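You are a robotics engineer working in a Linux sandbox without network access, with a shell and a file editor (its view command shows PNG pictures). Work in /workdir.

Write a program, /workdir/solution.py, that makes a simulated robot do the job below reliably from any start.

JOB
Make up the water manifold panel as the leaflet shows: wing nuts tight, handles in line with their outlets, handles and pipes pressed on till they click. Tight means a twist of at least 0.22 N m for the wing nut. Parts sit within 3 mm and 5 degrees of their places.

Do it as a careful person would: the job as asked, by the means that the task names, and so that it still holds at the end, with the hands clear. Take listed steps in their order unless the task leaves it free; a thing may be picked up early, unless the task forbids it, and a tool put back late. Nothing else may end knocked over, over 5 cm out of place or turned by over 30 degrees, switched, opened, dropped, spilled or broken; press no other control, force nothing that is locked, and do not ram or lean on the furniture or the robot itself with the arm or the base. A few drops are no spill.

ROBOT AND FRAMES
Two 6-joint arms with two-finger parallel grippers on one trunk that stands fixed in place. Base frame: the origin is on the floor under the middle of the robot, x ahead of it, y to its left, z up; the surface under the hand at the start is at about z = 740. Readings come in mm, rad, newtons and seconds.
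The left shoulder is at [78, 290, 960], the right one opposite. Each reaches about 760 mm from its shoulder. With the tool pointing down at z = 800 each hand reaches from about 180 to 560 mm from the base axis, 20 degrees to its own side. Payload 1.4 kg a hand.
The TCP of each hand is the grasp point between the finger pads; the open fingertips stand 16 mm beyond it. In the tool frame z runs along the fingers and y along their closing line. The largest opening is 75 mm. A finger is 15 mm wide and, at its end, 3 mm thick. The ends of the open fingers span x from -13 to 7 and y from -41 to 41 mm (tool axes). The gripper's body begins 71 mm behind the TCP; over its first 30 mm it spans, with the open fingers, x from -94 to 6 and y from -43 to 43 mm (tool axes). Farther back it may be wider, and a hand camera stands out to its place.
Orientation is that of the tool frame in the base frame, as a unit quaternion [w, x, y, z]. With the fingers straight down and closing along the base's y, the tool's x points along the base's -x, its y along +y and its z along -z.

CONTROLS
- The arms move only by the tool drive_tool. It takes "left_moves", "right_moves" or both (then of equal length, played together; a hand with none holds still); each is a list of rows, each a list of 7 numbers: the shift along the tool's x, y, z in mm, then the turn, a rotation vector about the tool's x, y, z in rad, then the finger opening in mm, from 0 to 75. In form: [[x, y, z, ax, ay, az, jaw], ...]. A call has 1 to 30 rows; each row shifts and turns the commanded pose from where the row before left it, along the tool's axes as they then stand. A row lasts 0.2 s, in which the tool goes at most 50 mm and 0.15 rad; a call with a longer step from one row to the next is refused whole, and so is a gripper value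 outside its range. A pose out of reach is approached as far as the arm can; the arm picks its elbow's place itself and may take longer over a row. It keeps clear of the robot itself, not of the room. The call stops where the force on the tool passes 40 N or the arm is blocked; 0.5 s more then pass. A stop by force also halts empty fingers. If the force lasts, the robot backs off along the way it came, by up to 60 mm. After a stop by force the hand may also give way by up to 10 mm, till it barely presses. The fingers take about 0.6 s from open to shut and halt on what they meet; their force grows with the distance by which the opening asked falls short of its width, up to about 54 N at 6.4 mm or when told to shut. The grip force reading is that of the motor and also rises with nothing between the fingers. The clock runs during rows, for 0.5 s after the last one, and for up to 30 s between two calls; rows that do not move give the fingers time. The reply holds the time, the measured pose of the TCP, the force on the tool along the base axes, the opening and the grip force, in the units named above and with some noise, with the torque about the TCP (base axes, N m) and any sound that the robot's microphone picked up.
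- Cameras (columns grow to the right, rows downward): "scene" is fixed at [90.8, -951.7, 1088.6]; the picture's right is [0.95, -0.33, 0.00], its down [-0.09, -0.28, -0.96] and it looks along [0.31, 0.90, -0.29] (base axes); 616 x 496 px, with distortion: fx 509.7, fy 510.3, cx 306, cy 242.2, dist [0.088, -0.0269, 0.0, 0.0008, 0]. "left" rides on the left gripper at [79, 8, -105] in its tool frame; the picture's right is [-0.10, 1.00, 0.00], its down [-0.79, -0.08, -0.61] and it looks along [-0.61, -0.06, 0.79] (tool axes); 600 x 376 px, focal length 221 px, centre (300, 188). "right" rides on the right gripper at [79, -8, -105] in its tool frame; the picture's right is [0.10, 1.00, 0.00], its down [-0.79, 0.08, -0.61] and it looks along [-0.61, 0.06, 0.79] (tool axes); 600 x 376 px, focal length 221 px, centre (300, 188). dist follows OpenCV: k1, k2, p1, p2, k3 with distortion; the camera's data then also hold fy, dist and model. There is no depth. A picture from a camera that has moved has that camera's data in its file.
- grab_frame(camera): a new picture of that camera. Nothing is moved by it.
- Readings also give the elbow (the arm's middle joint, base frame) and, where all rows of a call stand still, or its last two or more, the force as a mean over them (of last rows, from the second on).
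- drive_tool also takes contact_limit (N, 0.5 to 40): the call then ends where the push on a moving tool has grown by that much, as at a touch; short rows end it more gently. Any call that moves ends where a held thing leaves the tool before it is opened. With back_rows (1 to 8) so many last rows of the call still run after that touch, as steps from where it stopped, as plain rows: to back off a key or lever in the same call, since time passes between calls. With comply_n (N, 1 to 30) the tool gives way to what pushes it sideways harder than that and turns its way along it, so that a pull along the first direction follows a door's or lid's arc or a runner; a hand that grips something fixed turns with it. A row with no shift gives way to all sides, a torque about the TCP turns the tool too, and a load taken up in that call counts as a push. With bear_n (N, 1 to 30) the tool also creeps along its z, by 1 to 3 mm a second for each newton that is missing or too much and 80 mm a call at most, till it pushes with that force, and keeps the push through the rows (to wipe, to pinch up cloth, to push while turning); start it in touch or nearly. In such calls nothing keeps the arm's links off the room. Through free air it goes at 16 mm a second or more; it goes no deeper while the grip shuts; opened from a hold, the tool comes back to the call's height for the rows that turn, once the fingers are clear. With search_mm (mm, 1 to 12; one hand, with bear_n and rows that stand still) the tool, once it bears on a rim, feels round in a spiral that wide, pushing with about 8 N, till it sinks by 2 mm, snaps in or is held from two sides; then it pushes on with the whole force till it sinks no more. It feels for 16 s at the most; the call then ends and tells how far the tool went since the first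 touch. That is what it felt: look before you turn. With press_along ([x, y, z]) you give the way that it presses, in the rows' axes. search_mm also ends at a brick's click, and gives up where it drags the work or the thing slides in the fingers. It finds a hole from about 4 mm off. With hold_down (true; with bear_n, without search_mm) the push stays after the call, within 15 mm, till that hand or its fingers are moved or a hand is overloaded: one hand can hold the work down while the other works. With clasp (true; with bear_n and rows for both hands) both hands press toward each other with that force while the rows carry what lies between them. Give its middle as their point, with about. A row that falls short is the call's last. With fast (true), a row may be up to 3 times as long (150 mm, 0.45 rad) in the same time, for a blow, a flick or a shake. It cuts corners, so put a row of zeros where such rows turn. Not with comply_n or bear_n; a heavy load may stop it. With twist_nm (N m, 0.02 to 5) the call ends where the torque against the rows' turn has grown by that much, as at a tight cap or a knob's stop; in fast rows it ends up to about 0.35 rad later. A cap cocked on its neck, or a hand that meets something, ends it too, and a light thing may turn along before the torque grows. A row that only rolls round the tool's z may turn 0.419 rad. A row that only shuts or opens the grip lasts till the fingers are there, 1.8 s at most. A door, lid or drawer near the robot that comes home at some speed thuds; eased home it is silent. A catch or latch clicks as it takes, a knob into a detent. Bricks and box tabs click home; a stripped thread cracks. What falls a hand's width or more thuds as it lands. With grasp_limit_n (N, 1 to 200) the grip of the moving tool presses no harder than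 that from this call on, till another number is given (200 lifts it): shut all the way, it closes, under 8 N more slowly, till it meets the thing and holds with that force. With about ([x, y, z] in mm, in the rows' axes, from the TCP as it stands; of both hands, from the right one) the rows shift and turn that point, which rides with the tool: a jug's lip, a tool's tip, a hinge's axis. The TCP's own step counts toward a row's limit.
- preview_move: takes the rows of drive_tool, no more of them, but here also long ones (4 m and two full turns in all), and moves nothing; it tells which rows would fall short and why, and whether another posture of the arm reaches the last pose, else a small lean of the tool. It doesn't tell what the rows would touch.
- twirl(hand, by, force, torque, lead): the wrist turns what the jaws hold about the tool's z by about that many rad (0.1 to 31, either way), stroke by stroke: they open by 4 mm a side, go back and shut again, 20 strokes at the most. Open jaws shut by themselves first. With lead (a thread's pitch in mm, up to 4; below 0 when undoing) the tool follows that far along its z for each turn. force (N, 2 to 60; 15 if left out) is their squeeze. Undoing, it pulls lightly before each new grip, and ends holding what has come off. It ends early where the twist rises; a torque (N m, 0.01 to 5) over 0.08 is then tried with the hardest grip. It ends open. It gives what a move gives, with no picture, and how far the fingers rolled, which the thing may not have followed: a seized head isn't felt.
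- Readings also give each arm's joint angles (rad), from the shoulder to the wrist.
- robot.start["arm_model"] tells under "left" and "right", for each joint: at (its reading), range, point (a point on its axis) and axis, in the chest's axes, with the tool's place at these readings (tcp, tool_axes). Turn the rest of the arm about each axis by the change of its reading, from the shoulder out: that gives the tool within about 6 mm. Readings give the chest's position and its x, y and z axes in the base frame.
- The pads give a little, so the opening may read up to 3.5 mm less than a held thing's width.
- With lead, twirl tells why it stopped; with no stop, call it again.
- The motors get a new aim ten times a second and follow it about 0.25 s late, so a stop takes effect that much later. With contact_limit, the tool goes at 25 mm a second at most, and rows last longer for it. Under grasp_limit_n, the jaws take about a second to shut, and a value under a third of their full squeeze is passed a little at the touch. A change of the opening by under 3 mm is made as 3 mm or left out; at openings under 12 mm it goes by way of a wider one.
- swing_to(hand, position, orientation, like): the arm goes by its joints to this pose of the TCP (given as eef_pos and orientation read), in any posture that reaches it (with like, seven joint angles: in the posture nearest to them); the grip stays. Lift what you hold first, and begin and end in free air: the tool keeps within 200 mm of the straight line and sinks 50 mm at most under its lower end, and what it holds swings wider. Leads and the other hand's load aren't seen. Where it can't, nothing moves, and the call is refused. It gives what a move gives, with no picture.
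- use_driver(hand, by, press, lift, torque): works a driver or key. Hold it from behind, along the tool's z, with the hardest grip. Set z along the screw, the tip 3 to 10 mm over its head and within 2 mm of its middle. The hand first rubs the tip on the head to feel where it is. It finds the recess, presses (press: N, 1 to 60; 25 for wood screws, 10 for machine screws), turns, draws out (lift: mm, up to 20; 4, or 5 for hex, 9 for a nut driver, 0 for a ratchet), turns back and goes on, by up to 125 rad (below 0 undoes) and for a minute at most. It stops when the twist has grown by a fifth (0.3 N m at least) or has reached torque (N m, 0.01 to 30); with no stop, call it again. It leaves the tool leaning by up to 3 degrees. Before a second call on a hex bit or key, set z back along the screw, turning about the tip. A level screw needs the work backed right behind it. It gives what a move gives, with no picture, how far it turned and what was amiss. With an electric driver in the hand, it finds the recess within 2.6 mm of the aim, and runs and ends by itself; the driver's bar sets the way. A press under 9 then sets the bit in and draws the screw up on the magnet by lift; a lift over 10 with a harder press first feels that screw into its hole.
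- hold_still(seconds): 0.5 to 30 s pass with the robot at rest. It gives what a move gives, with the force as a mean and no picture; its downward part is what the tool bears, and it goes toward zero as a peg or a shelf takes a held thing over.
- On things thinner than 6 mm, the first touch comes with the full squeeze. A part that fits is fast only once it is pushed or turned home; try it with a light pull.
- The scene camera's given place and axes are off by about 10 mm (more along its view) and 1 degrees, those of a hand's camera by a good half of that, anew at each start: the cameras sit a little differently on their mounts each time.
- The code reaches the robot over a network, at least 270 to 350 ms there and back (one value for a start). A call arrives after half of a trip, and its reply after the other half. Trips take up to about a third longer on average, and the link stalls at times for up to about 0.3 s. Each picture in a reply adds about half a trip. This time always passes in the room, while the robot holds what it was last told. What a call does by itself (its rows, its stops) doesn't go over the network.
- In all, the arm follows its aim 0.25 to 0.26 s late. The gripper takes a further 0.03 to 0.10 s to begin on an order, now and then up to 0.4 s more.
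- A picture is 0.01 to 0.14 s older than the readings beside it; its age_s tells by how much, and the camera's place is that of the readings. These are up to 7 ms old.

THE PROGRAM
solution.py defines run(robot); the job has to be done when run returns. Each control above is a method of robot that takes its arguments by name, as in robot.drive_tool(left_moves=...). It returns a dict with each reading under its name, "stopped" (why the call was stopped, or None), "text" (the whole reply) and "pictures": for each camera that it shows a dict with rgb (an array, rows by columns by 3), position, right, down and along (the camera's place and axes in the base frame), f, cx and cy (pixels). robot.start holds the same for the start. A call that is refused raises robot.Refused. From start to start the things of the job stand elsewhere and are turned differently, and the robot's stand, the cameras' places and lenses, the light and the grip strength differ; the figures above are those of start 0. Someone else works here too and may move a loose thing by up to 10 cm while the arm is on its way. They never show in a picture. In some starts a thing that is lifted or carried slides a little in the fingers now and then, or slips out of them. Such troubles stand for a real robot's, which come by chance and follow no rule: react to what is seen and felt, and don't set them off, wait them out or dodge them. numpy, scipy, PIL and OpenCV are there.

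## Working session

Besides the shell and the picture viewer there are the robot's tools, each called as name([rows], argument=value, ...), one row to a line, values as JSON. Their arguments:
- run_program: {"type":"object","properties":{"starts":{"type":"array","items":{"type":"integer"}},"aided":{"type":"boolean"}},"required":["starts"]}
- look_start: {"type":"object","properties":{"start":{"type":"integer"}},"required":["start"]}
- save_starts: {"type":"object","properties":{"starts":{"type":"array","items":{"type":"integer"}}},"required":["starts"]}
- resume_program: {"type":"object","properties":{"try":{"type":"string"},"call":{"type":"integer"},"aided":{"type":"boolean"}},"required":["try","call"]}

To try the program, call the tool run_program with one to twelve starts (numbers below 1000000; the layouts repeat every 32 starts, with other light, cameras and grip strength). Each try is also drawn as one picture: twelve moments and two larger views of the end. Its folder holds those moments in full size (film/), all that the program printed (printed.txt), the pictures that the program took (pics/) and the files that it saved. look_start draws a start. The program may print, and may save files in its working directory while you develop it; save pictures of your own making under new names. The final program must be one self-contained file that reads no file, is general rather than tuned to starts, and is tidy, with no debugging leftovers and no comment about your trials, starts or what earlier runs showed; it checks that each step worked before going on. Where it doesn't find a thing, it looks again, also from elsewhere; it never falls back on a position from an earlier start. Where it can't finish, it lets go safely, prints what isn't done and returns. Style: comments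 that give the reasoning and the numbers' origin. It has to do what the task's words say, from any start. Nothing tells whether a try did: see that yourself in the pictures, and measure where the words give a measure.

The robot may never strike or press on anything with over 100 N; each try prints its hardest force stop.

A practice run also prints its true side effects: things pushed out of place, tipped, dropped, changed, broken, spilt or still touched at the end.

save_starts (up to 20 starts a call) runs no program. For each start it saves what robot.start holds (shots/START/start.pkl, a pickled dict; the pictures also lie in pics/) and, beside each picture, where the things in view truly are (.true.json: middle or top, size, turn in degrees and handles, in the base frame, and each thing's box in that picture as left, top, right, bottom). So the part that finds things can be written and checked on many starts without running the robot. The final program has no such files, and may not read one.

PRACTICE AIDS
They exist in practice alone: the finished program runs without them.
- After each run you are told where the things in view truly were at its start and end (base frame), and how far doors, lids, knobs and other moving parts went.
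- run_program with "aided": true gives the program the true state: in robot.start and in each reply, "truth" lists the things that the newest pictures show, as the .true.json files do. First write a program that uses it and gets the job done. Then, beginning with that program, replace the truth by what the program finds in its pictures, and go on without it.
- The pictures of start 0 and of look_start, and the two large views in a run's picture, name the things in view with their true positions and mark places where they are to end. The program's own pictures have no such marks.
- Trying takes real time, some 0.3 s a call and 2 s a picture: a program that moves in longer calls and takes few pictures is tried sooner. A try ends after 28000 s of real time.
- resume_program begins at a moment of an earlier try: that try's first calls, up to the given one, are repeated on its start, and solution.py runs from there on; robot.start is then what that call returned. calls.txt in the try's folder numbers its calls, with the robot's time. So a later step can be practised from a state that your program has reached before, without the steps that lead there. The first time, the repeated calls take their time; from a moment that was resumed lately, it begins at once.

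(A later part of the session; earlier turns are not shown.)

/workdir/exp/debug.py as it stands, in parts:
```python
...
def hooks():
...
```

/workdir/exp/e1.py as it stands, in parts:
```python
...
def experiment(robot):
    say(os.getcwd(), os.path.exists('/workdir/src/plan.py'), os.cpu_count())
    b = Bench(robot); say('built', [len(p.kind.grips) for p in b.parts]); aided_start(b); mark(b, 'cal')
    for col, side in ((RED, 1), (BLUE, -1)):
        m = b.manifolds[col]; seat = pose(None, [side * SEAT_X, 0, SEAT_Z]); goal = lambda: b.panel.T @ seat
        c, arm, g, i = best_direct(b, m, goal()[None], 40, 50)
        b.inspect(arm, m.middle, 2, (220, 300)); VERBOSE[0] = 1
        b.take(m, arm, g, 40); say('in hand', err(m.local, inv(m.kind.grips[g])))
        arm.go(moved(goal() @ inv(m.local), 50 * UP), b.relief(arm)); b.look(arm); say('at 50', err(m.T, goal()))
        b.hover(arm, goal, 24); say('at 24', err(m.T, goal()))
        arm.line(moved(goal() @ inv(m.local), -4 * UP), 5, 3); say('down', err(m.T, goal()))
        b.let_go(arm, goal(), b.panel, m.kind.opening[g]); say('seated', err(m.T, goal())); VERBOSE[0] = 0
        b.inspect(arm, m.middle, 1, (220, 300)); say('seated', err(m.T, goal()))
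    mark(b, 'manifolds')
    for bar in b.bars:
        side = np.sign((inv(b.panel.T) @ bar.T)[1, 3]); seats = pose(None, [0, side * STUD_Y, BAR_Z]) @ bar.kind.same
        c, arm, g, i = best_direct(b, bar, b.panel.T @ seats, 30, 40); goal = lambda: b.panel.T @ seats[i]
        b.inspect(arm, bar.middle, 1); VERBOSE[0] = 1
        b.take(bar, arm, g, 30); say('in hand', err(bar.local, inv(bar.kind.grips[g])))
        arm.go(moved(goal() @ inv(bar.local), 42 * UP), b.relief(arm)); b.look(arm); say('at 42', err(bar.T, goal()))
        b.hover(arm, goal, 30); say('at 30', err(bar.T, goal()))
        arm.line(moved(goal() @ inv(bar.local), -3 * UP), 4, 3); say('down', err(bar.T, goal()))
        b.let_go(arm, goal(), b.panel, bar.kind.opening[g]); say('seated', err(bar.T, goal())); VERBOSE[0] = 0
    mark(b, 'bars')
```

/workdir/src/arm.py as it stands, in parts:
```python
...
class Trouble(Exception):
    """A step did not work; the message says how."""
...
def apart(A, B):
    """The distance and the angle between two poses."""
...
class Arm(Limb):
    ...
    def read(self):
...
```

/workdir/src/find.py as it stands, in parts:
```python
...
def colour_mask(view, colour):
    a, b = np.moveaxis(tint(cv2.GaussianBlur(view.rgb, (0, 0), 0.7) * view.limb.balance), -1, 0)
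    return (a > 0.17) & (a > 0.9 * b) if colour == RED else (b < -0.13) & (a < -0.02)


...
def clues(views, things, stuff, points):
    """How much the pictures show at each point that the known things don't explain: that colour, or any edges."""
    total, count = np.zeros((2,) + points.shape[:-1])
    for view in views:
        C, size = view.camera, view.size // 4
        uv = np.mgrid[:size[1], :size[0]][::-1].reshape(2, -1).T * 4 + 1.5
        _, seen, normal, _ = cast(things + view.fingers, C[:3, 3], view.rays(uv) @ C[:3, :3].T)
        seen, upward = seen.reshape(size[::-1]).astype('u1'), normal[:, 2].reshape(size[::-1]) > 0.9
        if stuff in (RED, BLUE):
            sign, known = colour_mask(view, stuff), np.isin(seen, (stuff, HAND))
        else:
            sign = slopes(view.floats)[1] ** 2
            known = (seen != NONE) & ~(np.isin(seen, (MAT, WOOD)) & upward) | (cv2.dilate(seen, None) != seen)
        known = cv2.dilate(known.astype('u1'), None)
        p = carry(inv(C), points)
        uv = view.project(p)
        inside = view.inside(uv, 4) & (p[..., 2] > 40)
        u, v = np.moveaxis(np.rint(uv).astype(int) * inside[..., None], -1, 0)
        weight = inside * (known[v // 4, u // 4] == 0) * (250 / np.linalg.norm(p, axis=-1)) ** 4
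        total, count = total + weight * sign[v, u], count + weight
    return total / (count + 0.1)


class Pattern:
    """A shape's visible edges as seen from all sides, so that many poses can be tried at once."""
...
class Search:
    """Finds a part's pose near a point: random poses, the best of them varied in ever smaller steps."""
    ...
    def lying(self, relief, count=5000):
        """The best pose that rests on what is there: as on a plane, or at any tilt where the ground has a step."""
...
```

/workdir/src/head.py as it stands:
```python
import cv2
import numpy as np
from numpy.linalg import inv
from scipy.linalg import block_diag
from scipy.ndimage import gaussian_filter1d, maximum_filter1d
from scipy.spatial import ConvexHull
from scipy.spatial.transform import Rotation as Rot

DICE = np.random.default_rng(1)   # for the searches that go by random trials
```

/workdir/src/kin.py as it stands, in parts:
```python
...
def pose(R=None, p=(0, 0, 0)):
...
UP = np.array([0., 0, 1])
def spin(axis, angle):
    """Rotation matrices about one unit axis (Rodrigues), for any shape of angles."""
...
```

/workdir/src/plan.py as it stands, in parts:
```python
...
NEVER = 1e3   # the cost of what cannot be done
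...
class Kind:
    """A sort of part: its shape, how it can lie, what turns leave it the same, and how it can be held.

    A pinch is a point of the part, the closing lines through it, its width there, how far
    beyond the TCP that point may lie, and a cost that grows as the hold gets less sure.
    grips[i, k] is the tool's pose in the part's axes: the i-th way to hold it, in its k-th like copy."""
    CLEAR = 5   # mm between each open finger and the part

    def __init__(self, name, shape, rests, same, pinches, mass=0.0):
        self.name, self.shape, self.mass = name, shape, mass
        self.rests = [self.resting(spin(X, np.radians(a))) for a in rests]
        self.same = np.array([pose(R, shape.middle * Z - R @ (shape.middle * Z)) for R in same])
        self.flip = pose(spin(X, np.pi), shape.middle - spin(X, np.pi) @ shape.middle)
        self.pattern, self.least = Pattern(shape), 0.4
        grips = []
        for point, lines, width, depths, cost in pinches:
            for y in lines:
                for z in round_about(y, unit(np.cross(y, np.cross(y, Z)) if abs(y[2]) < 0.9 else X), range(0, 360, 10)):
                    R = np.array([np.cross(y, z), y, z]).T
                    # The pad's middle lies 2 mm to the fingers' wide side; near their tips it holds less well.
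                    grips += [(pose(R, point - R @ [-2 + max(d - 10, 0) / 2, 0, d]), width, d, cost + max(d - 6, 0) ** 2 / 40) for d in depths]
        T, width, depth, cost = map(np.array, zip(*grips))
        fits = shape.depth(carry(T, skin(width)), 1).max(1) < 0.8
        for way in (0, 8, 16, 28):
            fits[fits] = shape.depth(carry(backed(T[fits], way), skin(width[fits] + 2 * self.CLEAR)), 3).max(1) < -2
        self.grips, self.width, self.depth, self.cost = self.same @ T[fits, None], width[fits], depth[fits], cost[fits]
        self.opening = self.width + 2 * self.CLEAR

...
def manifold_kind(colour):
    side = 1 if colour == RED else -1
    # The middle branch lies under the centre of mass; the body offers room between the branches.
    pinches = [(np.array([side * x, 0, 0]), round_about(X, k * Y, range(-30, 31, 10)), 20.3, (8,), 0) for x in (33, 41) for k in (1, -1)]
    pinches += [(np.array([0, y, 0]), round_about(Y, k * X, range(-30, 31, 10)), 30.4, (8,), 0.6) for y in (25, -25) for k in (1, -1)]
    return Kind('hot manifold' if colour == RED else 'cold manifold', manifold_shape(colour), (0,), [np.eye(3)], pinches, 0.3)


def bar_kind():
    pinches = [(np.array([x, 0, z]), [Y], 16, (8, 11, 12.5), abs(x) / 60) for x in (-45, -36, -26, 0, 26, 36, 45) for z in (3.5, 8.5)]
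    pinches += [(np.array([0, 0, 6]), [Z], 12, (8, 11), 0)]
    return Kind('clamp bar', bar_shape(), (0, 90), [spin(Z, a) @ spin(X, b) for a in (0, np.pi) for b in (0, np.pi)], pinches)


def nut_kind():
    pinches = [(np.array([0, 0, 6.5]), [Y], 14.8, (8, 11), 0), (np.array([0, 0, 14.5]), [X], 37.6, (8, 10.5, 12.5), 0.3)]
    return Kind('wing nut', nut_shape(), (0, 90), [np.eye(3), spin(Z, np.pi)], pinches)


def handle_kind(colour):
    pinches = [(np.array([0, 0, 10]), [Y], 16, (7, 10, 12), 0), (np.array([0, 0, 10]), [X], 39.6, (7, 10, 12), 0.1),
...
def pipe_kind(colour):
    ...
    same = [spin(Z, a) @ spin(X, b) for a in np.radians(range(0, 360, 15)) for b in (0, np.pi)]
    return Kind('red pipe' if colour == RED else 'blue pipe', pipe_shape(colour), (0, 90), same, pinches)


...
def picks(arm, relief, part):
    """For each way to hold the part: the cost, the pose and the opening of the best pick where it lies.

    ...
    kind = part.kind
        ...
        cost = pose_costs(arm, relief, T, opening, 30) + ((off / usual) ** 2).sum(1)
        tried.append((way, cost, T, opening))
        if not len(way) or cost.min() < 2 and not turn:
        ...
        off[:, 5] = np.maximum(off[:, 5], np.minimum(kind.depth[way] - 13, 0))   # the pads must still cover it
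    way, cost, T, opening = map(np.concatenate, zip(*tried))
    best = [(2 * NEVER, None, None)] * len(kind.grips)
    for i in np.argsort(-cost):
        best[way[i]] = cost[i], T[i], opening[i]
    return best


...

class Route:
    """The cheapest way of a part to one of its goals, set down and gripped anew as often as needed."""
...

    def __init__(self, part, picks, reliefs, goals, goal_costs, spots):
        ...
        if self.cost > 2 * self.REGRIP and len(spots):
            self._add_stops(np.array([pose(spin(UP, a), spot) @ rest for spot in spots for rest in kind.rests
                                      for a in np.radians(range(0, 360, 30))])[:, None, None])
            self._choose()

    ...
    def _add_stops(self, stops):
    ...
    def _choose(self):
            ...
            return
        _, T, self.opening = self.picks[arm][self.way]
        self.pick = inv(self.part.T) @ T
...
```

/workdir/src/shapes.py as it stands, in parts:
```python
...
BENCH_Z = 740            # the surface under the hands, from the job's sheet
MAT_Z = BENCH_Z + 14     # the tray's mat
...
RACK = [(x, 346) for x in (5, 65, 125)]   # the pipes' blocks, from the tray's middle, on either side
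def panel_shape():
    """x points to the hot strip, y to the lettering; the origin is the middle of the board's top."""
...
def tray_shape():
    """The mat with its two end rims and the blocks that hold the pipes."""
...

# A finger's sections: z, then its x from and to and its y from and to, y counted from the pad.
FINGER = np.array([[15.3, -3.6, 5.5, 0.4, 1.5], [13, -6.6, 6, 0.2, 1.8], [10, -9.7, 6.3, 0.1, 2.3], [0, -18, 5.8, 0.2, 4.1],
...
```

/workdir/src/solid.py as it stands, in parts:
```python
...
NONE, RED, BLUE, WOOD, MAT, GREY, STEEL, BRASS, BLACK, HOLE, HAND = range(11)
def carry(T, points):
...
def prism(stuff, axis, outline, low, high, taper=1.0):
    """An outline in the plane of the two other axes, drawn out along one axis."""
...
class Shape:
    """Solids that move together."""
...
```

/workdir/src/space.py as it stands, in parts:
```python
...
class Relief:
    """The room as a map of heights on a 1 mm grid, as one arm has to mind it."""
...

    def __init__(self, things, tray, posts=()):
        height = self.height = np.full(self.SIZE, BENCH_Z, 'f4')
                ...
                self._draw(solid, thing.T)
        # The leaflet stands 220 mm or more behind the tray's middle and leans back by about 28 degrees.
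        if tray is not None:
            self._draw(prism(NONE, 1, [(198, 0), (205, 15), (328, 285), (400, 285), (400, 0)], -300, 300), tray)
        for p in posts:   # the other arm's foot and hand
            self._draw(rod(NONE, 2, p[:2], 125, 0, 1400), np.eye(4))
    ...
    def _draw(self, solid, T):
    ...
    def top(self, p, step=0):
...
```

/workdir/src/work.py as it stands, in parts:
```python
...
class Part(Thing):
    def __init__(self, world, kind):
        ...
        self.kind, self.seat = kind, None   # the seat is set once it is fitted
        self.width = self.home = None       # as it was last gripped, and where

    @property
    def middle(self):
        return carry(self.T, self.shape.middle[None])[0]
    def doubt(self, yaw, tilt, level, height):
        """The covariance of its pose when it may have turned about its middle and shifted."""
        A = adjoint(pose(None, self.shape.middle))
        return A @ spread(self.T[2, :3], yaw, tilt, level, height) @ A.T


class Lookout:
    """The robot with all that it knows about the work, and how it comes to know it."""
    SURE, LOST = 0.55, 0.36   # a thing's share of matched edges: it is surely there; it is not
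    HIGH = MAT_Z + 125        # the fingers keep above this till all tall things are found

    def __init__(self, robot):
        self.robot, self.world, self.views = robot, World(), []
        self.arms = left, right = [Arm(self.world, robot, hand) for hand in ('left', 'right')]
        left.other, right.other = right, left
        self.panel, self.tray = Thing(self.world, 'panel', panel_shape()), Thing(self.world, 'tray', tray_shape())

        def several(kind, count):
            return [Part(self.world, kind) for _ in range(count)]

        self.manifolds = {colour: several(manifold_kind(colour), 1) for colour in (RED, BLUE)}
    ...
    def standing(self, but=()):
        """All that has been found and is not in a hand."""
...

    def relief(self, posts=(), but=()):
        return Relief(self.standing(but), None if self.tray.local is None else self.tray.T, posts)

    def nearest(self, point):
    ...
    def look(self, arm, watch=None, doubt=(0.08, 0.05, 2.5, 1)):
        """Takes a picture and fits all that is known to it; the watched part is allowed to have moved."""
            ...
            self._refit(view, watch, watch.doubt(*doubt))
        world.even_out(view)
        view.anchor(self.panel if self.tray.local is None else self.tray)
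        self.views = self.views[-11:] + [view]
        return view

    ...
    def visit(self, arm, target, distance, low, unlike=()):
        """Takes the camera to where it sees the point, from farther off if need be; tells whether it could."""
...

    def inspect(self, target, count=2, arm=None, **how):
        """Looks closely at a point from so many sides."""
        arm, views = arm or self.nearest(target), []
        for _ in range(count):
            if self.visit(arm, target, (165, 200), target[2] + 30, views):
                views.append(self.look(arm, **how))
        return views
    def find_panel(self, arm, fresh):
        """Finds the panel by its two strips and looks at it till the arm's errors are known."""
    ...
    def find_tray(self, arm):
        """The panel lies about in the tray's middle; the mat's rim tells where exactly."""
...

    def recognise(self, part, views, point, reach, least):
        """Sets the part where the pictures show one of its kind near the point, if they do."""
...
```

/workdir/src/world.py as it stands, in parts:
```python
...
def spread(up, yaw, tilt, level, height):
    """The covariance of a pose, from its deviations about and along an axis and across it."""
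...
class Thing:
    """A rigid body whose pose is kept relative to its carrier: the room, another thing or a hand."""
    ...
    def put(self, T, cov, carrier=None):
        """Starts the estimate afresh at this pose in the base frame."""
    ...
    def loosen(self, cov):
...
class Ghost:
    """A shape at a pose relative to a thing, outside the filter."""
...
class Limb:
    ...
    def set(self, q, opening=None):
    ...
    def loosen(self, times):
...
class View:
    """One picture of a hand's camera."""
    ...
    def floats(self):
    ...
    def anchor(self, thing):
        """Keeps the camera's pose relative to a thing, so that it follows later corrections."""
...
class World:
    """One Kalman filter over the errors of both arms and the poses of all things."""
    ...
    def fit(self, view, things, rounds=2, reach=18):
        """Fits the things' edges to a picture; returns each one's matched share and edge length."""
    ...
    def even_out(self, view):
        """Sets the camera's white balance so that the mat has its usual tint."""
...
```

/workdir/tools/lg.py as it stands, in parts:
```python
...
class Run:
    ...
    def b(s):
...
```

```bash
cd /workdir && grep -v "^\[[0-9]* [0-9]*s\]     [0-9]" runs/018_start0/trace.txt | grep -v " look" | tail -24 | cut -c1-200; python3 - <<'E'
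import re
p='/workdir/src/plan.py'; s=open(p).read()
s=s.replace("""    grips[i, k] is the tool's pose in the part's axes: the i-th way to hold it, in its k-th like copy.\"\"\"""","""    grips[i, k] is the tool's pose in the part's axes: the i-th way to hold it, in its k-th like copy.
    least is the share of its edges that a search must match; grey parts match other things more easily.\"\"\"""")
s=s.replace("def __init__(self, name, shape, rests, same, pinches, mass=0.0):\n        self.name, self.shape, self.mass = name, shape, mass","def __init__(self, name, shape, rests, same, pinches, least=0.35, mass=0.0):\n        self.name, self.shape, self.least, self.mass = name, shape, least, mass")
s=s.replace("self.pattern, self.least = Pattern(shape), 0.4","self.pattern = Pattern(shape)")
s=s.replace("[np.eye(3)], pinches, 0.3)","[np.eye(3)], pinches, 0.4, 0.3)")
s=s.replace("for b in (0, np.pi)], pinches)\n\n\ndef nut_kind","for b in (0, np.pi)], pinches, 0.48)\n\n\ndef nut_kind")
s=s.replace("[np.eye(3), spin(Z, np.pi)], pinches)\n\n\ndef handle_kind","[np.eye(3), spin(Z, np.pi)], pinches, 0.53)\n\n\ndef handle_kind")
s=s[:s.index("        _, T, self.opening = self.picks[arm][self.way]")]+'''        self.pick = inv(self.part.T) @ self.picks[arm][self.way][1]
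        # Of the like copies of the grip, one is the pick's as the part lies, and one suits the next place.
        self.grip = min(kind.grips[self.way], key=lambda G: np.dot(apart(G, self.pick), (1, 100)))
        self.hold = kind.grips[self.way, copy]
        self.goal = place if place < self.goals else None
        self.target = self.places[arm][place, self.way, copy]
        self.settled = self.target if place < self.goals else self.stops[place - self.goals]
'''
s=s.replace('''For each way to hold the part: the cost, the pose and the opening of the best pick where it lies.''','''For each way to hold the part: the cost and the pose of the best pick where it lies.''')
s=s.replace("tried.append((way, cost, T, opening))","tried.append((way, cost, T))").replace("way, cost, T, opening = map(np.concatenate","way, cost, T = map(np.concatenate").replace("[(2 * NEVER, None, None)]","[(2 * NEVER, None)]").replace("best[way[i]] = cost[i], T[i], opening[i]","best[way[i]] = cost[i], T[i]")
s=s.replace('''class Route:''','''def resting_places(kind, spots):
    """The part in each way that it can lie, at each of these spots, turned in steps of 30 degrees."""
    return np.array([pose(spin(UP, a), spot) @ rest for spot in spots for rest in kind.rests for a in np.radians(range(0, 360, 30))])


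class Route:''')
s=s.replace('''            self._add_stops(np.array([pose(spin(UP, a), spot) @ rest for spot in spots for rest in kind.rests
                                      for a in np.radians(range(0, 360, 30))])[:, None, None])''','''            self._add_stops(resting_places(kind, spots)[:, None, None])''')
open(p,'w').write(s)

p='/workdir/src/space.py'; s=open(p).read()
s=s.replace("def __init__(self, things, tray, posts=()):","def __init__(self, things, posts=()):")
s=s.replace('''        # The leaflet stands 220 mm or more behind the tray's middle and leans back by about 28 degrees.
        if tray is not None:
            self._draw(prism(NONE, 1, [(198, 0), (205, 15), (328, 285), (400, 285), (400, 0)], -300, 300), tray)
''','')
open(p,'w').write(s)

p='/workdir/src/shapes.py'; s=open(p).read()
s=s.replace('''# A finger's sections''','''def leaflet_shape():
    """The room kept clear for the leaflet, from its foot on the bench; it leans back by about 28 degrees."""
    return Shape([prism(NONE, 1, [(-4, 0), (135, 300), (220, 300), (220, 0)], -290, 290)])


# A finger's sections''')
open(p,'w').write(s)

p='/workdir/src/find.py'; s=open(p).read()
s=s.replace('''    return (a > 0.17) & (a > 0.9 * b) if colour == RED else (b < -0.13) & (a < -0.02)''','''    return {RED: (a > 0.17) & (a > 0.9 * b), BLUE: (b < -0.13) & (a < -0.02), WOOD: b > 0.1}[colour]''')
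s=s.replace('''        if stuff in (RED, BLUE):
            sign, known = colour_mask(view, stuff), np.isin(seen, (stuff, HAND))
        else:
''','''        if stuff in (RED, BLUE):
            sign, known = colour_mask(view, stuff), np.isin(seen, (stuff, HAND))
        elif stuff == WOOD:
            sign, known = colour_mask(view, stuff), seen != NONE
        elif stuff == BLACK:   # darker than the mat, except where it mirrors a lamp
            light = cv2.GaussianBlur(view.floats.sum(2), (0, 0), 1)
            mat = np.median(np.append(light[2::4, 2::4][seen == MAT], 0))
            sign, known = light < 0.6 * mat, ~np.isin(seen, (NONE, MAT, WOOD))
        else:
''')
s=s.replace("that the known things don't explain: that colour, or any edges.","that the known things don't explain: that stuff, or for steel any edges.")
open(p,'w').write(s)

p='/workdir/src/work.py'; s=open(p).read()
s=s.replace('''        self.width = self.home = None       # as it was last gripped, and where
''','''        self.width = self.home = None       # as it was last gripped, and where
        self.misses = 0                     # in how many pictures in a row it was not where I thought
        self.tight = False
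''')
s=s.replace('''        return A @ spread(self.T[2, :3], yaw, tilt, level, height) @ A.T
''','''        return A @ spread(self.T[2, :3], yaw, tilt, level, height) @ A.T

    def lay(self, T, carrier, *doubt):
        self.put(T, 0, carrier)
        self.loosen(self.doubt(*doubt))
        self.misses = 0
''')
s=s.replace('''        self.panel, self.tray = Thing(self.world, 'panel', panel_shape()), Thing(self.world, 'tray', tray_shape())
''','''        self.panel, self.tray = Thing(self.world, 'panel', panel_shape()), Thing(self.world, 'tray', tray_shape())
        self.leaflet = Ghost(leaflet_shape(), pose(None, [190, 0, BENCH_Z - MAT_Z]), self.tray)   # till seen: right behind it
''')
s=s.replace('''    def relief(self, posts=(), but=()):
        return Relief(self.standing(but), None if self.tray.local is None else self.tray.T, posts)
''','''    def loose(self):
        return [part for part in self.parts if part.seat is None and part.local is not None]

    def relief(self, posts=(), but=(), more=()):
        return Relief(self.standing(but) + [self.leaflet] * (self.tray.local is not None) + list(more), posts)
''')
s=s.replace('''        world.even_out(view)
        view.anchor(self.panel if self.tray.local is None else self.tray)
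        self.views = self.views[-11:] + [view]
''','''        for part in self.parts:
            share = view.share(part)
            if share is not None:
                part.misses = 0 if share > self.SURE else part.misses + (share < self.LOST)
        world.even_out(view)
        view.anchor(self.panel if self.tray.local is None else self.tray)
''')
s=s.replace("self.robot, self.world, self.views = robot, World(), []","self.robot, self.world = robot, World()")
s=s[:s.index("    def recognise(")]+'''    def find_leaflet(self, views):
        """The leaflet's foot is where the bench's wood ends behind the tray."""
        grid = np.mgrid[190:300:3, -150:151:10, 0:1][..., 0].transpose(1, 2, 0) + (BENCH_Z - MAT_Z) * UP
        wood = clues(views, self.standing(), WOOD, carry(self.tray.T, grid)).mean(1)
        self.leaflet.local[0, 3] = grid[np.argmax(wood <= 0.5 * wood.max()), 0, 0] - 3

    def recognise(self, part, views, point, reach):
        """How well the pictures show such a part near the point, its pose there, and whether it leans."""
        search = Search(views, part.kind, point, reach, self.standing([part]))
        if not search.patches:
            return 0, None, False
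        T, leans = search.lying(Relief(self.standing([part])))
        return search.share(T) * (0.93 if leans else 1), T, leans

    def accept(self, part, share, T, leans):
        if share > part.kind.least:
            part.lay(T, self.tray, 0.05, 0.1 if leans else 0.015, 1.5, 1.5 if leans else 0.4)
            part.misses = 2 * (leans or share < part.kind.least + 0.08)   # then it wants a closer look
        return share > part.kind.least

    def hunches(self, kind, views, count):
        """The places that most likely hold an unknown part of this kind."""
        places = np.mgrid[-230:250:4, -520:521:4, 0:1][..., 0].transpose(1, 2, 0)
        grid = carry(self.tray.T, places)
        grid[..., 2] = Relief(self.standing()).top(grid) + min(kind.shape.radius / 3, 20 if kind.mass else 8)
        density = clues(views, self.standing(), kind.pattern.own, grid)
        density[(places[..., 0] > self.leaflet.local[0, 3] - 10) & (abs(places[..., 1]) < 260)] = 0
        density = cv2.GaussianBlur(density, (0, 0), kind.shape.radius / 11)
        peaks = (density == cv2.dilate(density, np.ones((int(kind.shape.radius / 4) * 2 + 1,) * 2))) & (density > 0.03)
        return grid[peaks][np.argsort(-density[peaks])[:count]]

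    def pick_out(self, parts, views):
        """Finds in these pictures those of the parts that are still missing."""
        for kind in dict.fromkeys(part.kind for part in parts if part.local is None):
            missing, found = [part for part in parts if part.kind is kind and part.local is None], []
            for point in self.hunches(kind, views, 2 * len(missing) + 3):
                found.append(self.recognise(missing[0], views, point, 8 + kind.shape.radius / 3))
                if sum(share > kind.least + 0.1 for share, _, _ in found) == len(missing):
                    break
            for share, T, leans in sorted(found, key=lambda find: -find[0]):
                taken = [part.middle for part in self.parts if part.local is not None]
                if missing and share and all(np.linalg.norm(carry(T, kind.shape.middle[None]) - p) > 14 for p in taken):
                    if self.accept(missing[0], share, T, leans):
                        missing.pop(0)

    def find_pipes(self, views):
        """Which colour of pipe stands in each of the tray's blocks, if any."""
        for x, y in [(x, side * y) for x, y in RACK for side in (1, -1)]:
            T = self.tray.T @ pose(None, [x, y, 0])
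            axis = carry(T, np.outer(np.arange(26, 80, 4), UP))
            shares = {colour: clues(views, [self.panel, self.tray], colour, axis).mean() for colour in self.pipes}
            colour = max(shares, key=shares.get)
            missing = [pipe for pipe in self.pipes[colour] if pipe.local is None]
            if missing and shares[colour] > 0.55:
                missing[0].lay(T, self.tray, 0.01, 0.015, 1, 0.3)

    def stations(self, arm):
        """Points that together show one arm's half of the tray and of the bench round it."""
        return carry(self.tray.T, np.array([(150, 60, 0), (60, 290, 0), (-110, 350, 0), (-130, 220, 0), (-150, 70, 0)]) * [1, arm.side, 1])

    def survey(self):
        """Calibrates each arm on the panel and looks over its half of the tray."""
        views = []
        for arm in self.arms:
            arm.jaw = 0.0   # shut fingers hide least
            self.find_panel(arm, self.panel.local is None)
            if self.tray.local is None:
                self.find_tray(arm)
            own = []
            for point in self.stations(arm):
                if self.visit(arm, point, (235, 280), self.HIGH, own[-1:]):
                    own.append(self.look(arm))
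            views += own
        self.find_leaflet(views)
        self.pick_out(self.manifolds[RED] + self.manifolds[BLUE], views)
        self.find_pipes(views)
        self.pick_out(self.parts, views)

    def confirm(self, part, point):
        """Looks closely for the part at a point; it stays an obstacle there while the hand is near."""
        views = self.inspect(point, 30 + part.shape.radius / 2)
        found = self.recognise(part, views, point, 8 + part.shape.radius / 4)
        part.local = None
        self.accept(part, *found)
        part.misses = 0
        return views

    def locate(self, part):
        """Finds a part anew: where I last had it, then round that place, then all over the bench."""
        last, views = self.panel.T[:3, 3], []
        if part.local is not None:
            last, views = part.middle, self.confirm(part, part.middle)
        ring = list(np.append(last[:2], MAT_Z) + spin(UP, np.arange(4) * np.pi / 2) @ [70, 0, 0]) * bool(views)
        corners = carry(self.tray.T, np.array([(x, y, 0) for x in (-150, 0, 150) for y in (-400, -170, 170, 400)]))
        rest = sorted([*corners, *self.stations(self.arms[0]), *self.stations(self.arms[1])], key=lambda p: np.linalg.norm(p - last))
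        for point in ring + rest:
            if part.local is None and views:
                self.pick_out([part], views[-4:])
                if part.local is not None:
                    views += self.confirm(part, part.middle)
            if part.local is not None:
                return
            arm = self.nearest(point)
            if self.visit(arm, point, (210, 260), self.HIGH - 20, views[-1:]):
                views.append(self.look(arm))
        raise Trouble('I do not find a %s' % part.name)

    def review(self, wanted):
        """Finds the wanted part if it is missing, and every loose one that is not where I thought."""
        for part in [part for part in self.loose() if part.misses >= 2 and part is not wanted]:
            with suppress(Trouble):   # it is sought again when its turn comes
                self.locate(part)
        if wanted.local is None or wanted.misses >= 2:
            self.locate(wanted)
'''
s=s.replace('''    def inspect(self, target, count=2, arm=None, **how):
        """Looks closely at a point from so many sides."""
        arm, views = arm or self.nearest(target), []
        for _ in range(count):
            if self.visit(arm, target, (165, 200), target[2] + 30, views):
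''','''    def inspect(self, target, above, count=2, **how):
        """Looks closely at a point from so many sides, with the fingers at least so far above it."""
        arm, views = self.nearest(target), []
        for _ in range(count):
            if self.visit(arm, target, (165, 200), target[2] + above, views):
''')
s=s.replace('''        left.other, right.other = right, left
''','''        left.other, right.other = right, left
        for arm in self.arms:   # its own fingers tell how each camera sits
            view = View(arm, robot.start['pictures'][arm.hand])
            arm.set(view.q)
            self.world.fit(view, [arm.fingers], 3, 32)
''')
open(p,'w').write(s)
p='/workdir/src/head.py'; s=open(p).read()
s="from contextlib import suppress\n\n"+s
open(p,'w').write(s)
E
cat > /tmp/f.py <<'E'
exec(open('tools/lg.py').read().split("if __name__")[0])
hooks()
import copy
for name in sys.argv[1:]:
    r=Run(name); I=[i for i,e in enumerate(r.L['views']) if e['m'][7]['local'] is not None and not any(d.get('local') is not None for d in e['m'][8:])]
    _s=say; say=lambda *a:None
    V=[r.view(i) for i in I]; b=r.b; say=_s; t=time.time()
    b.find_leaflet(V); print(name,'leaflet',b.leaflet.local[0,3])
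    b.pick_out(b.manifolds[RED]+b.manifolds[BLUE],V); b.find_pipes(V); b.pick_out(b.parts,V)
    print('missing',[p.name for p in b.parts if p.local is None],'doubt',[p.name for p in b.parts if p.misses],time.time()-t)
E
OMP_NUM_THREADS=1 python3 /tmp/f.py 019_start0 019_start5 > /tmp/o1 2>&1 & OMP_NUM_THREADS=1 python3 /tmp/f.py 019_start15 019_start13 > /tmp/o2 2>&1; wait; cat /tmp/o1 /tmp/o2 | grep -v "manifold\|handle \[" 
```

```text
[352 345s] bear 22 [ 0.5  0.6  0.4  0.4 -0.6  0. ] ([508.0, -183.0, 820.0], 91.0, 1) want [ 506.3 -192.2  819.9]
[353 352s]     drive_tool 6 {'bear_n': 30, 'press_along': [0.15969026038087694, -0.04582906621259669, 0.9861027925270109]} [502.5, -185.0, 825.8] F [-0.52, 0.26, 27.5] M [-0.33, 0.0, -0.02] o 15.0  
[354 355s] bear 30 [-1.  -0.5 -3.3  0.3 -0.1 -0.1] ([508.0, -183.0, 820.0], 91.0, 1) want [ 506.3 -192.2  819.9]
[357 365s] left [-1.   0.7 -3.2  0.3 -0.  -1.3] ([508.0, -183.0, 820.0], 91.0, 0)
[357 365s] MARK handle_in
[361 373s] ROUTE red pipe [ 439. -487.  799.] 1.8 right w 16 lean [20. 20.] goal 0 [ 547. -193.  809.]
[366 384s] at grip [-1.7  0.6 -1.4  0.3  0.2  0.3]
[371 399s] over [-0.6  1.6 39.8  0.5  0.   0.7]
[373 404s] 12 [ 1.3  0.8 35.2  0.1 -0.2 -0.1] ([548.0, -183.0, 889.0], -90.0, 1) want [ 547.3 -193.   854. ]
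[375 409s] 6 [ 1.2  0.1 25.5 -0.   0.2  0. ] ([549.0, -183.0, 880.0], -90.0, 1) want [ 547.3 -193.   854. ]
[377 415s] 1.5 [ 0.9  0.4 21.6  0.   0.  -0.1] ([548.0, -184.0, 876.0], -90.0, 1) want [ 547.3 -193.   854. ]
[377 415s] MARK pipe
[378 422s]     drive_tool 12 {} [547.7, -184.1, 900.3] F [-6.8, -0.6, -1.3] M [-0.02, 0.0, -0.02] o 14.8  
[379 424s] -6 [ 3.7  1.9 17.7  0.3 -0.6  0.2] ([550.0, -182.0, 873.0], -89.0, 2) want [ 547.3 -193.   854. ]
[380 431s]     drive_tool 6 {'bear_n': 6, 'press_along': [0.3728673411729802, -0.03464120835068664, 0.9272377972077046]} [546.1, -183.8, 886.9] F [-0.2, -0.23, 1.73] M [-0.03, 0.08, 0.01] o 14.8  
[381 432s] bear 6 [ 2.   1.9  4.9  0.2 -0.2  0.1] ([548.0, -183.0, 860.0], -90.0, 1) want [ 547.3 -193.   854. ]
[382 438s]     drive_tool 6 {'bear_n': 14, 'press_along': [0.3728673411729802, -0.03464120835068664, 0.9272377972077046]} [546.3, -183.6, 878.6] F [-0.23, -0.08, 12.03] M [-0.13, 0.26, 0.04] o 14.8  [
[383 440s] bear 14 [ 2.8  2.1 -1.7  0.2 -0.2  0.2] ([549.0, -182.0, 854.0], -90.0, 1) want [ 547.3 -193.   854. ]
[384 448s]     drive_tool 6 {'bear_n': 22, 'press_along': [0.3728673411729802, -0.03464120835068664, 0.9272377972077046]} [546.7, -184.2, 877.5] F [-0.9, -0.26, 21.7] M [-0.22, 0.5, 0.01] o 14.8  
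[385 450s] bear 22 [ 4.3  2.4 -2.   0.6 -1.3  0.2] ([549.0, -182.0, 854.0], -90.0, 1) want [ 547.3 -193.   854. ]
[386 457s]     drive_tool 6 {'bear_n': 30, 'press_along': [0.3728673411729802, -0.03464120835068664, 0.9272377972077046]} [545.2, -185.0, 871.7] F [-4.15, -0.93, 26.79] M [-0.25, 0.53, -0.04] o 14.8  
[387 458s] bear 30 [ 3.6  1.9 -7.3  0.6 -1.3  0.1] ([549.0, -182.0, 854.0], -90.0, 1) want [ 547.3 -193.   854. ]
[390 468s] left [ 3.6  2.2 -9.1  0.6 -1.8  0.2] ([549.0, -182.0, 854.0], -90.0, 0)
[390 468s] MARK pipe_in
019_start0 leaflet 217.0
search clamp bar [213. 140. 748.] -> [208. 136. 870.] tilt 90 0.25
search clamp bar [ 212. -144.  748.] -> [ 230. -134.  747.] tilt 90 0.34
search clamp bar [ 452. -368.  762.] -> [ 453. -347.  770.] tilt 69 0.36
search clamp bar [ 212. -440.  748.] -> [ 228. -459.  746.] tilt 0 0.24
search clamp bar [ 376. -472.  762.] -> [ 379. -467.  760.] tilt 180 0.72
search clamp bar [504.  96. 762.] -> [511. 106. 804.] tilt 22 0.23
search clamp bar [ 480. -480.  762.] -> [ 505. -522.  783.] tilt 90 0.25
search wing nut [ 324. -352.  761.] -> [ 327. -354.  762.] tilt 90 0.67
search wing nut [333. 212. 761.] -> [332. 209. 763.] tilt 90 0.68
missing ['clamp bar'] doubt [] 28.193776845932007
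019_start5 leaflet 247.0
search blue pipe [358. 109. 762.] -> [365. 108. 762.] tilt 90 0.22
search blue pipe [384.   1. 762.] -> [367.  10. 800.] tilt 157 0.24
search blue pipe [ 328. -216.  762.] -> [ 337. -242.  764.] tilt 91 0.25
search blue pipe [553. 152. 782.] -> [561. 161. 798.] tilt 19 0.39
search blue pipe [638. 138. 762.] -> [659. 164. 847.] tilt 90 0.01
search clamp bar [253. 191. 748.] -> [282. 188. 747.] tilt 180 0.45
search clamp bar [ 258. -129.  748.] -> [ 228. -140.  749.] tilt 90 0.25
search clamp bar [ 503. -417.  762.] -> [ 498. -408.  781.] tilt 105 0.42
search clamp bar [ 264. -469.  748.] -> [ 279. -449.  749.] tilt 90 0.23
search clamp bar [ 489. -549.  762.] -> [ 482. -566.  759.] tilt 180 0.61
search clamp bar [422. 130. 762.] -> [421. 149. 760.] tilt 180 0.73
search wing nut [357. 173. 760.] -> [358. 173. 764.] tilt 0 0.68
search wing nut [ 357. -511.  761.] -> [ 359. -513.  762.] tilt 90 0.70
missing [] doubt ['blue pipe', 'red handle'] 31.95265507698059
019_start15 leaflet 214.0
search clamp bar [249. 215. 748.] -> [200. 233. 868.] tilt 0 0.03
search clamp bar [ 512. -375.  762.] -> [ 493. -355.  771.] tilt 62 0.34
search clamp bar [ 540. -478.  762.] -> [ 545. -510.  781.] tilt 77 0.29
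search clamp bar [ 262. -129.  748.] -> [ 272. -110.  749.] tilt 90 0.21
search clamp bar [498.  89. 762.] -> [541.  86. 788.] tilt 122 0.36
search clamp bar [ 436. -466.  762.] -> [ 444. -476.  760.] tilt 0 0.64
search clamp bar [417. 198. 762.] -> [417. 184. 760.] tilt 180 0.70
search wing nut [350. 187. 761.] -> [347. 186. 761.] tilt 90 0.70
search wing nut [ 370. -429.  761.] -> [ 369. -429.  762.] tilt 90 0.68
missing [] doubt [] 29.43438410758972
019_start13 leaflet 211.0
search clamp bar [550.   9. 762.] -> [536.  12. 778.] tilt 103 0.27
search clamp bar [ 309. -219.  748.] -> [ 316. -230.  775.] tilt 90 0.28
search clamp bar [ 478. -541.  762.] -> [ 482. -552.  760.] tilt 180 0.62
search clamp bar [ 557. -443.  762.] -> [ 553. -426.  760.] tilt 72 0.42
search clamp bar [459. 143. 762.] -> [471. 111. 760.] tilt 0 0.65
search wing nut [432. 131. 761.] -> [431. 134. 762.] tilt 90 0.70
search wing nut [ 530. -524.  761.] -> [ 522. -525.  763.] tilt 90 0.69
missing [] doubt ['red handle', 'blue handle'] 27.592878818511963
```

```bash
cd /workdir && python3 - <<'E'
p='/workdir/src/find.py'; s=open(p).read()
a=s.index("        elif stuff == BLACK:"); b=s.index("        else:\n            sign = slopes")
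s=s[:a]+s[b:]
s=s.replace('''            known = (seen != NONE) & ~(np.isin(seen, (MAT, WOOD)) & upward) | (cv2.dilate(seen, None) != seen)
''','''            known = (seen != NONE) & ~(np.isin(seen, (MAT, WOOD)) & upward) | (cv2.dilate(seen, None) != seen)
            if stuff == BLACK:   # at least its sides are darker than the mat
                light = view.floats.sum(2)
                sign *= 0.3 + (cv2.erode(light, np.ones((5, 5))) < 0.6 * np.median(np.append(light[2::4, 2::4][seen == MAT], 0)))
''')
s=s.replace("that stuff, or for steel any edges.","that colour, or for grey stuff any edges.")
open(p,'w').write(s)
p='/workdir/src/work.py'; s=open(p).read()
s=s.replace("places = np.mgrid[-230:250:4","places = np.mgrid[-230:250:4")
s=s.replace('''        density = cv2.GaussianBlur(density, (0, 0), kind.shape.radius / 11)
''','''        density[(abs(places[..., :2]) > [165, 400]).any(2)] *= 0.6   # the room beyond the bench shows there too
        density = cv2.GaussianBlur(density, (0, 0), kind.shape.radius / 11)
''')
s=s.replace('''        """Finds in these pictures those of the parts that are still missing."""
''','''        """Finds in these pictures those of the parts that are still missing."""
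        self.find_pipes(views)
''')
s=s.replace('''        self.pick_out(self.manifolds[RED] + self.manifolds[BLUE], views)
        self.find_pipes(views)
''','')
s=s.replace('''            if missing and shares[colour] > 0.55:
''','''            if missing and shares[colour] > 0.4 and all(np.linalg.norm(part.middle - axis[5]) > 20 for part in self.loose()):
''')
s=s.replace('''        found = self.recognise(part, views, point, 8 + part.shape.radius / 4)
        part.local = None
        self.accept(part, *found)
''','''        part.local = None
        self.find_pipes(views)
        if part.local is None:
            self.accept(part, *self.recognise(part, views, point, 8 + part.shape.radius / 4))
''')
s=s.replace('''        return carry(self.tray.T, np.array([(150, 60, 0), (60, 290, 0), (-110, 350, 0), (-130, 220, 0), (-150, 70, 0)]) * [1, arm.side, 1])''','''        places = (150, 60), (30, 240), (90, 370), (-110, 360), (-130, 220), (-150, 70)
        return carry(self.tray.T, np.array([(x, arm.side * y, 0) for x, y in places]))''')
open(p,'w').write(s)
p='/workdir/src/plan.py'; s=open(p).read()
s=s.replace("(0, 90), same, pinches)","(0, 90), same, pinches, 0.42)")
open(p,'w').write(s)
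E
OMP_NUM_THREADS=1 python3 /tmp/f.py 019_start0 019_start5 > /tmp/o1 2>&1 & OMP_NUM_THREADS=1 python3 /tmp/f.py 019_start15 019_start13 > /tmp/o2 2>&1; wait; cat /tmp/o1 /tmp/o2 | grep -v "handle \[\|nut \[" 
```

```text
019_start0 leaflet 217.0
search hot manifold [ 476. -340.  774.] -> [ 483. -359.  779.] tilt 0 0.59
search cold manifold [476.  64. 774.] -> [484.  87. 780.] tilt 0 0.58
search clamp bar [377. 192. 762.] -> [380. 195. 760.] tilt 180 0.64
search clamp bar [ 376. -472.  762.] -> [ 379. -467.  759.] tilt 180 0.72
missing [] doubt [] 34.53991341590881
019_start5 leaflet 247.0
search hot manifold [ 515. -385.  774.] -> [ 535. -404.  779.] tilt 0 0.55
search cold manifold [508.  15. 774.] -> [526.  42. 779.] tilt 0 0.54
search clamp bar [418. 142. 762.] -> [421. 149. 760.] tilt 0 0.72
search clamp bar [ 353. -511.  762.] -> [ 339. -519.  750.] tilt 88 0.35
search clamp bar [281. 191. 748.] -> [282. 167. 746.] tilt 0 0.26
search clamp bar [ 259. -153.  748.] -> [ 228. -141.  748.] tilt 90 0.28
search clamp bar [ 462. -558.  762.] -> [ 482. -566.  760.] tilt 180 0.58
missing [] doubt ['red handle'] 45.80854630470276
019_start15 leaflet 214.0
search hot manifold [ 535. -346.  774.] -> [ 542. -365.  780.] tilt 0 0.60
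search cold manifold [499.  57. 774.] -> [525.  81. 780.] tilt 0 0.60
search clamp bar [ 436. -482.  762.] -> [ 444. -477.  759.] tilt 0 0.64
search clamp bar [414. 186. 762.] -> [418. 183. 760.] tilt 0 0.71
missing [] doubt [] 35.98272728919983
019_start13 leaflet 211.0
search hot manifold [ 573. -427.  774.] -> [ 584. -443.  781.] tilt 0 0.58
search cold manifold [578. -19. 774.] -> [577.   4. 780.] tilt 0 0.57
search clamp bar [ 482. -529.  762.] -> [ 483. -551.  760.] tilt 180 0.62
search clamp bar [460. 127. 762.] -> [472. 110. 760.] tilt 0 0.65
missing [] doubt ['red handle', 'blue handle'] 44.011001110076904
```

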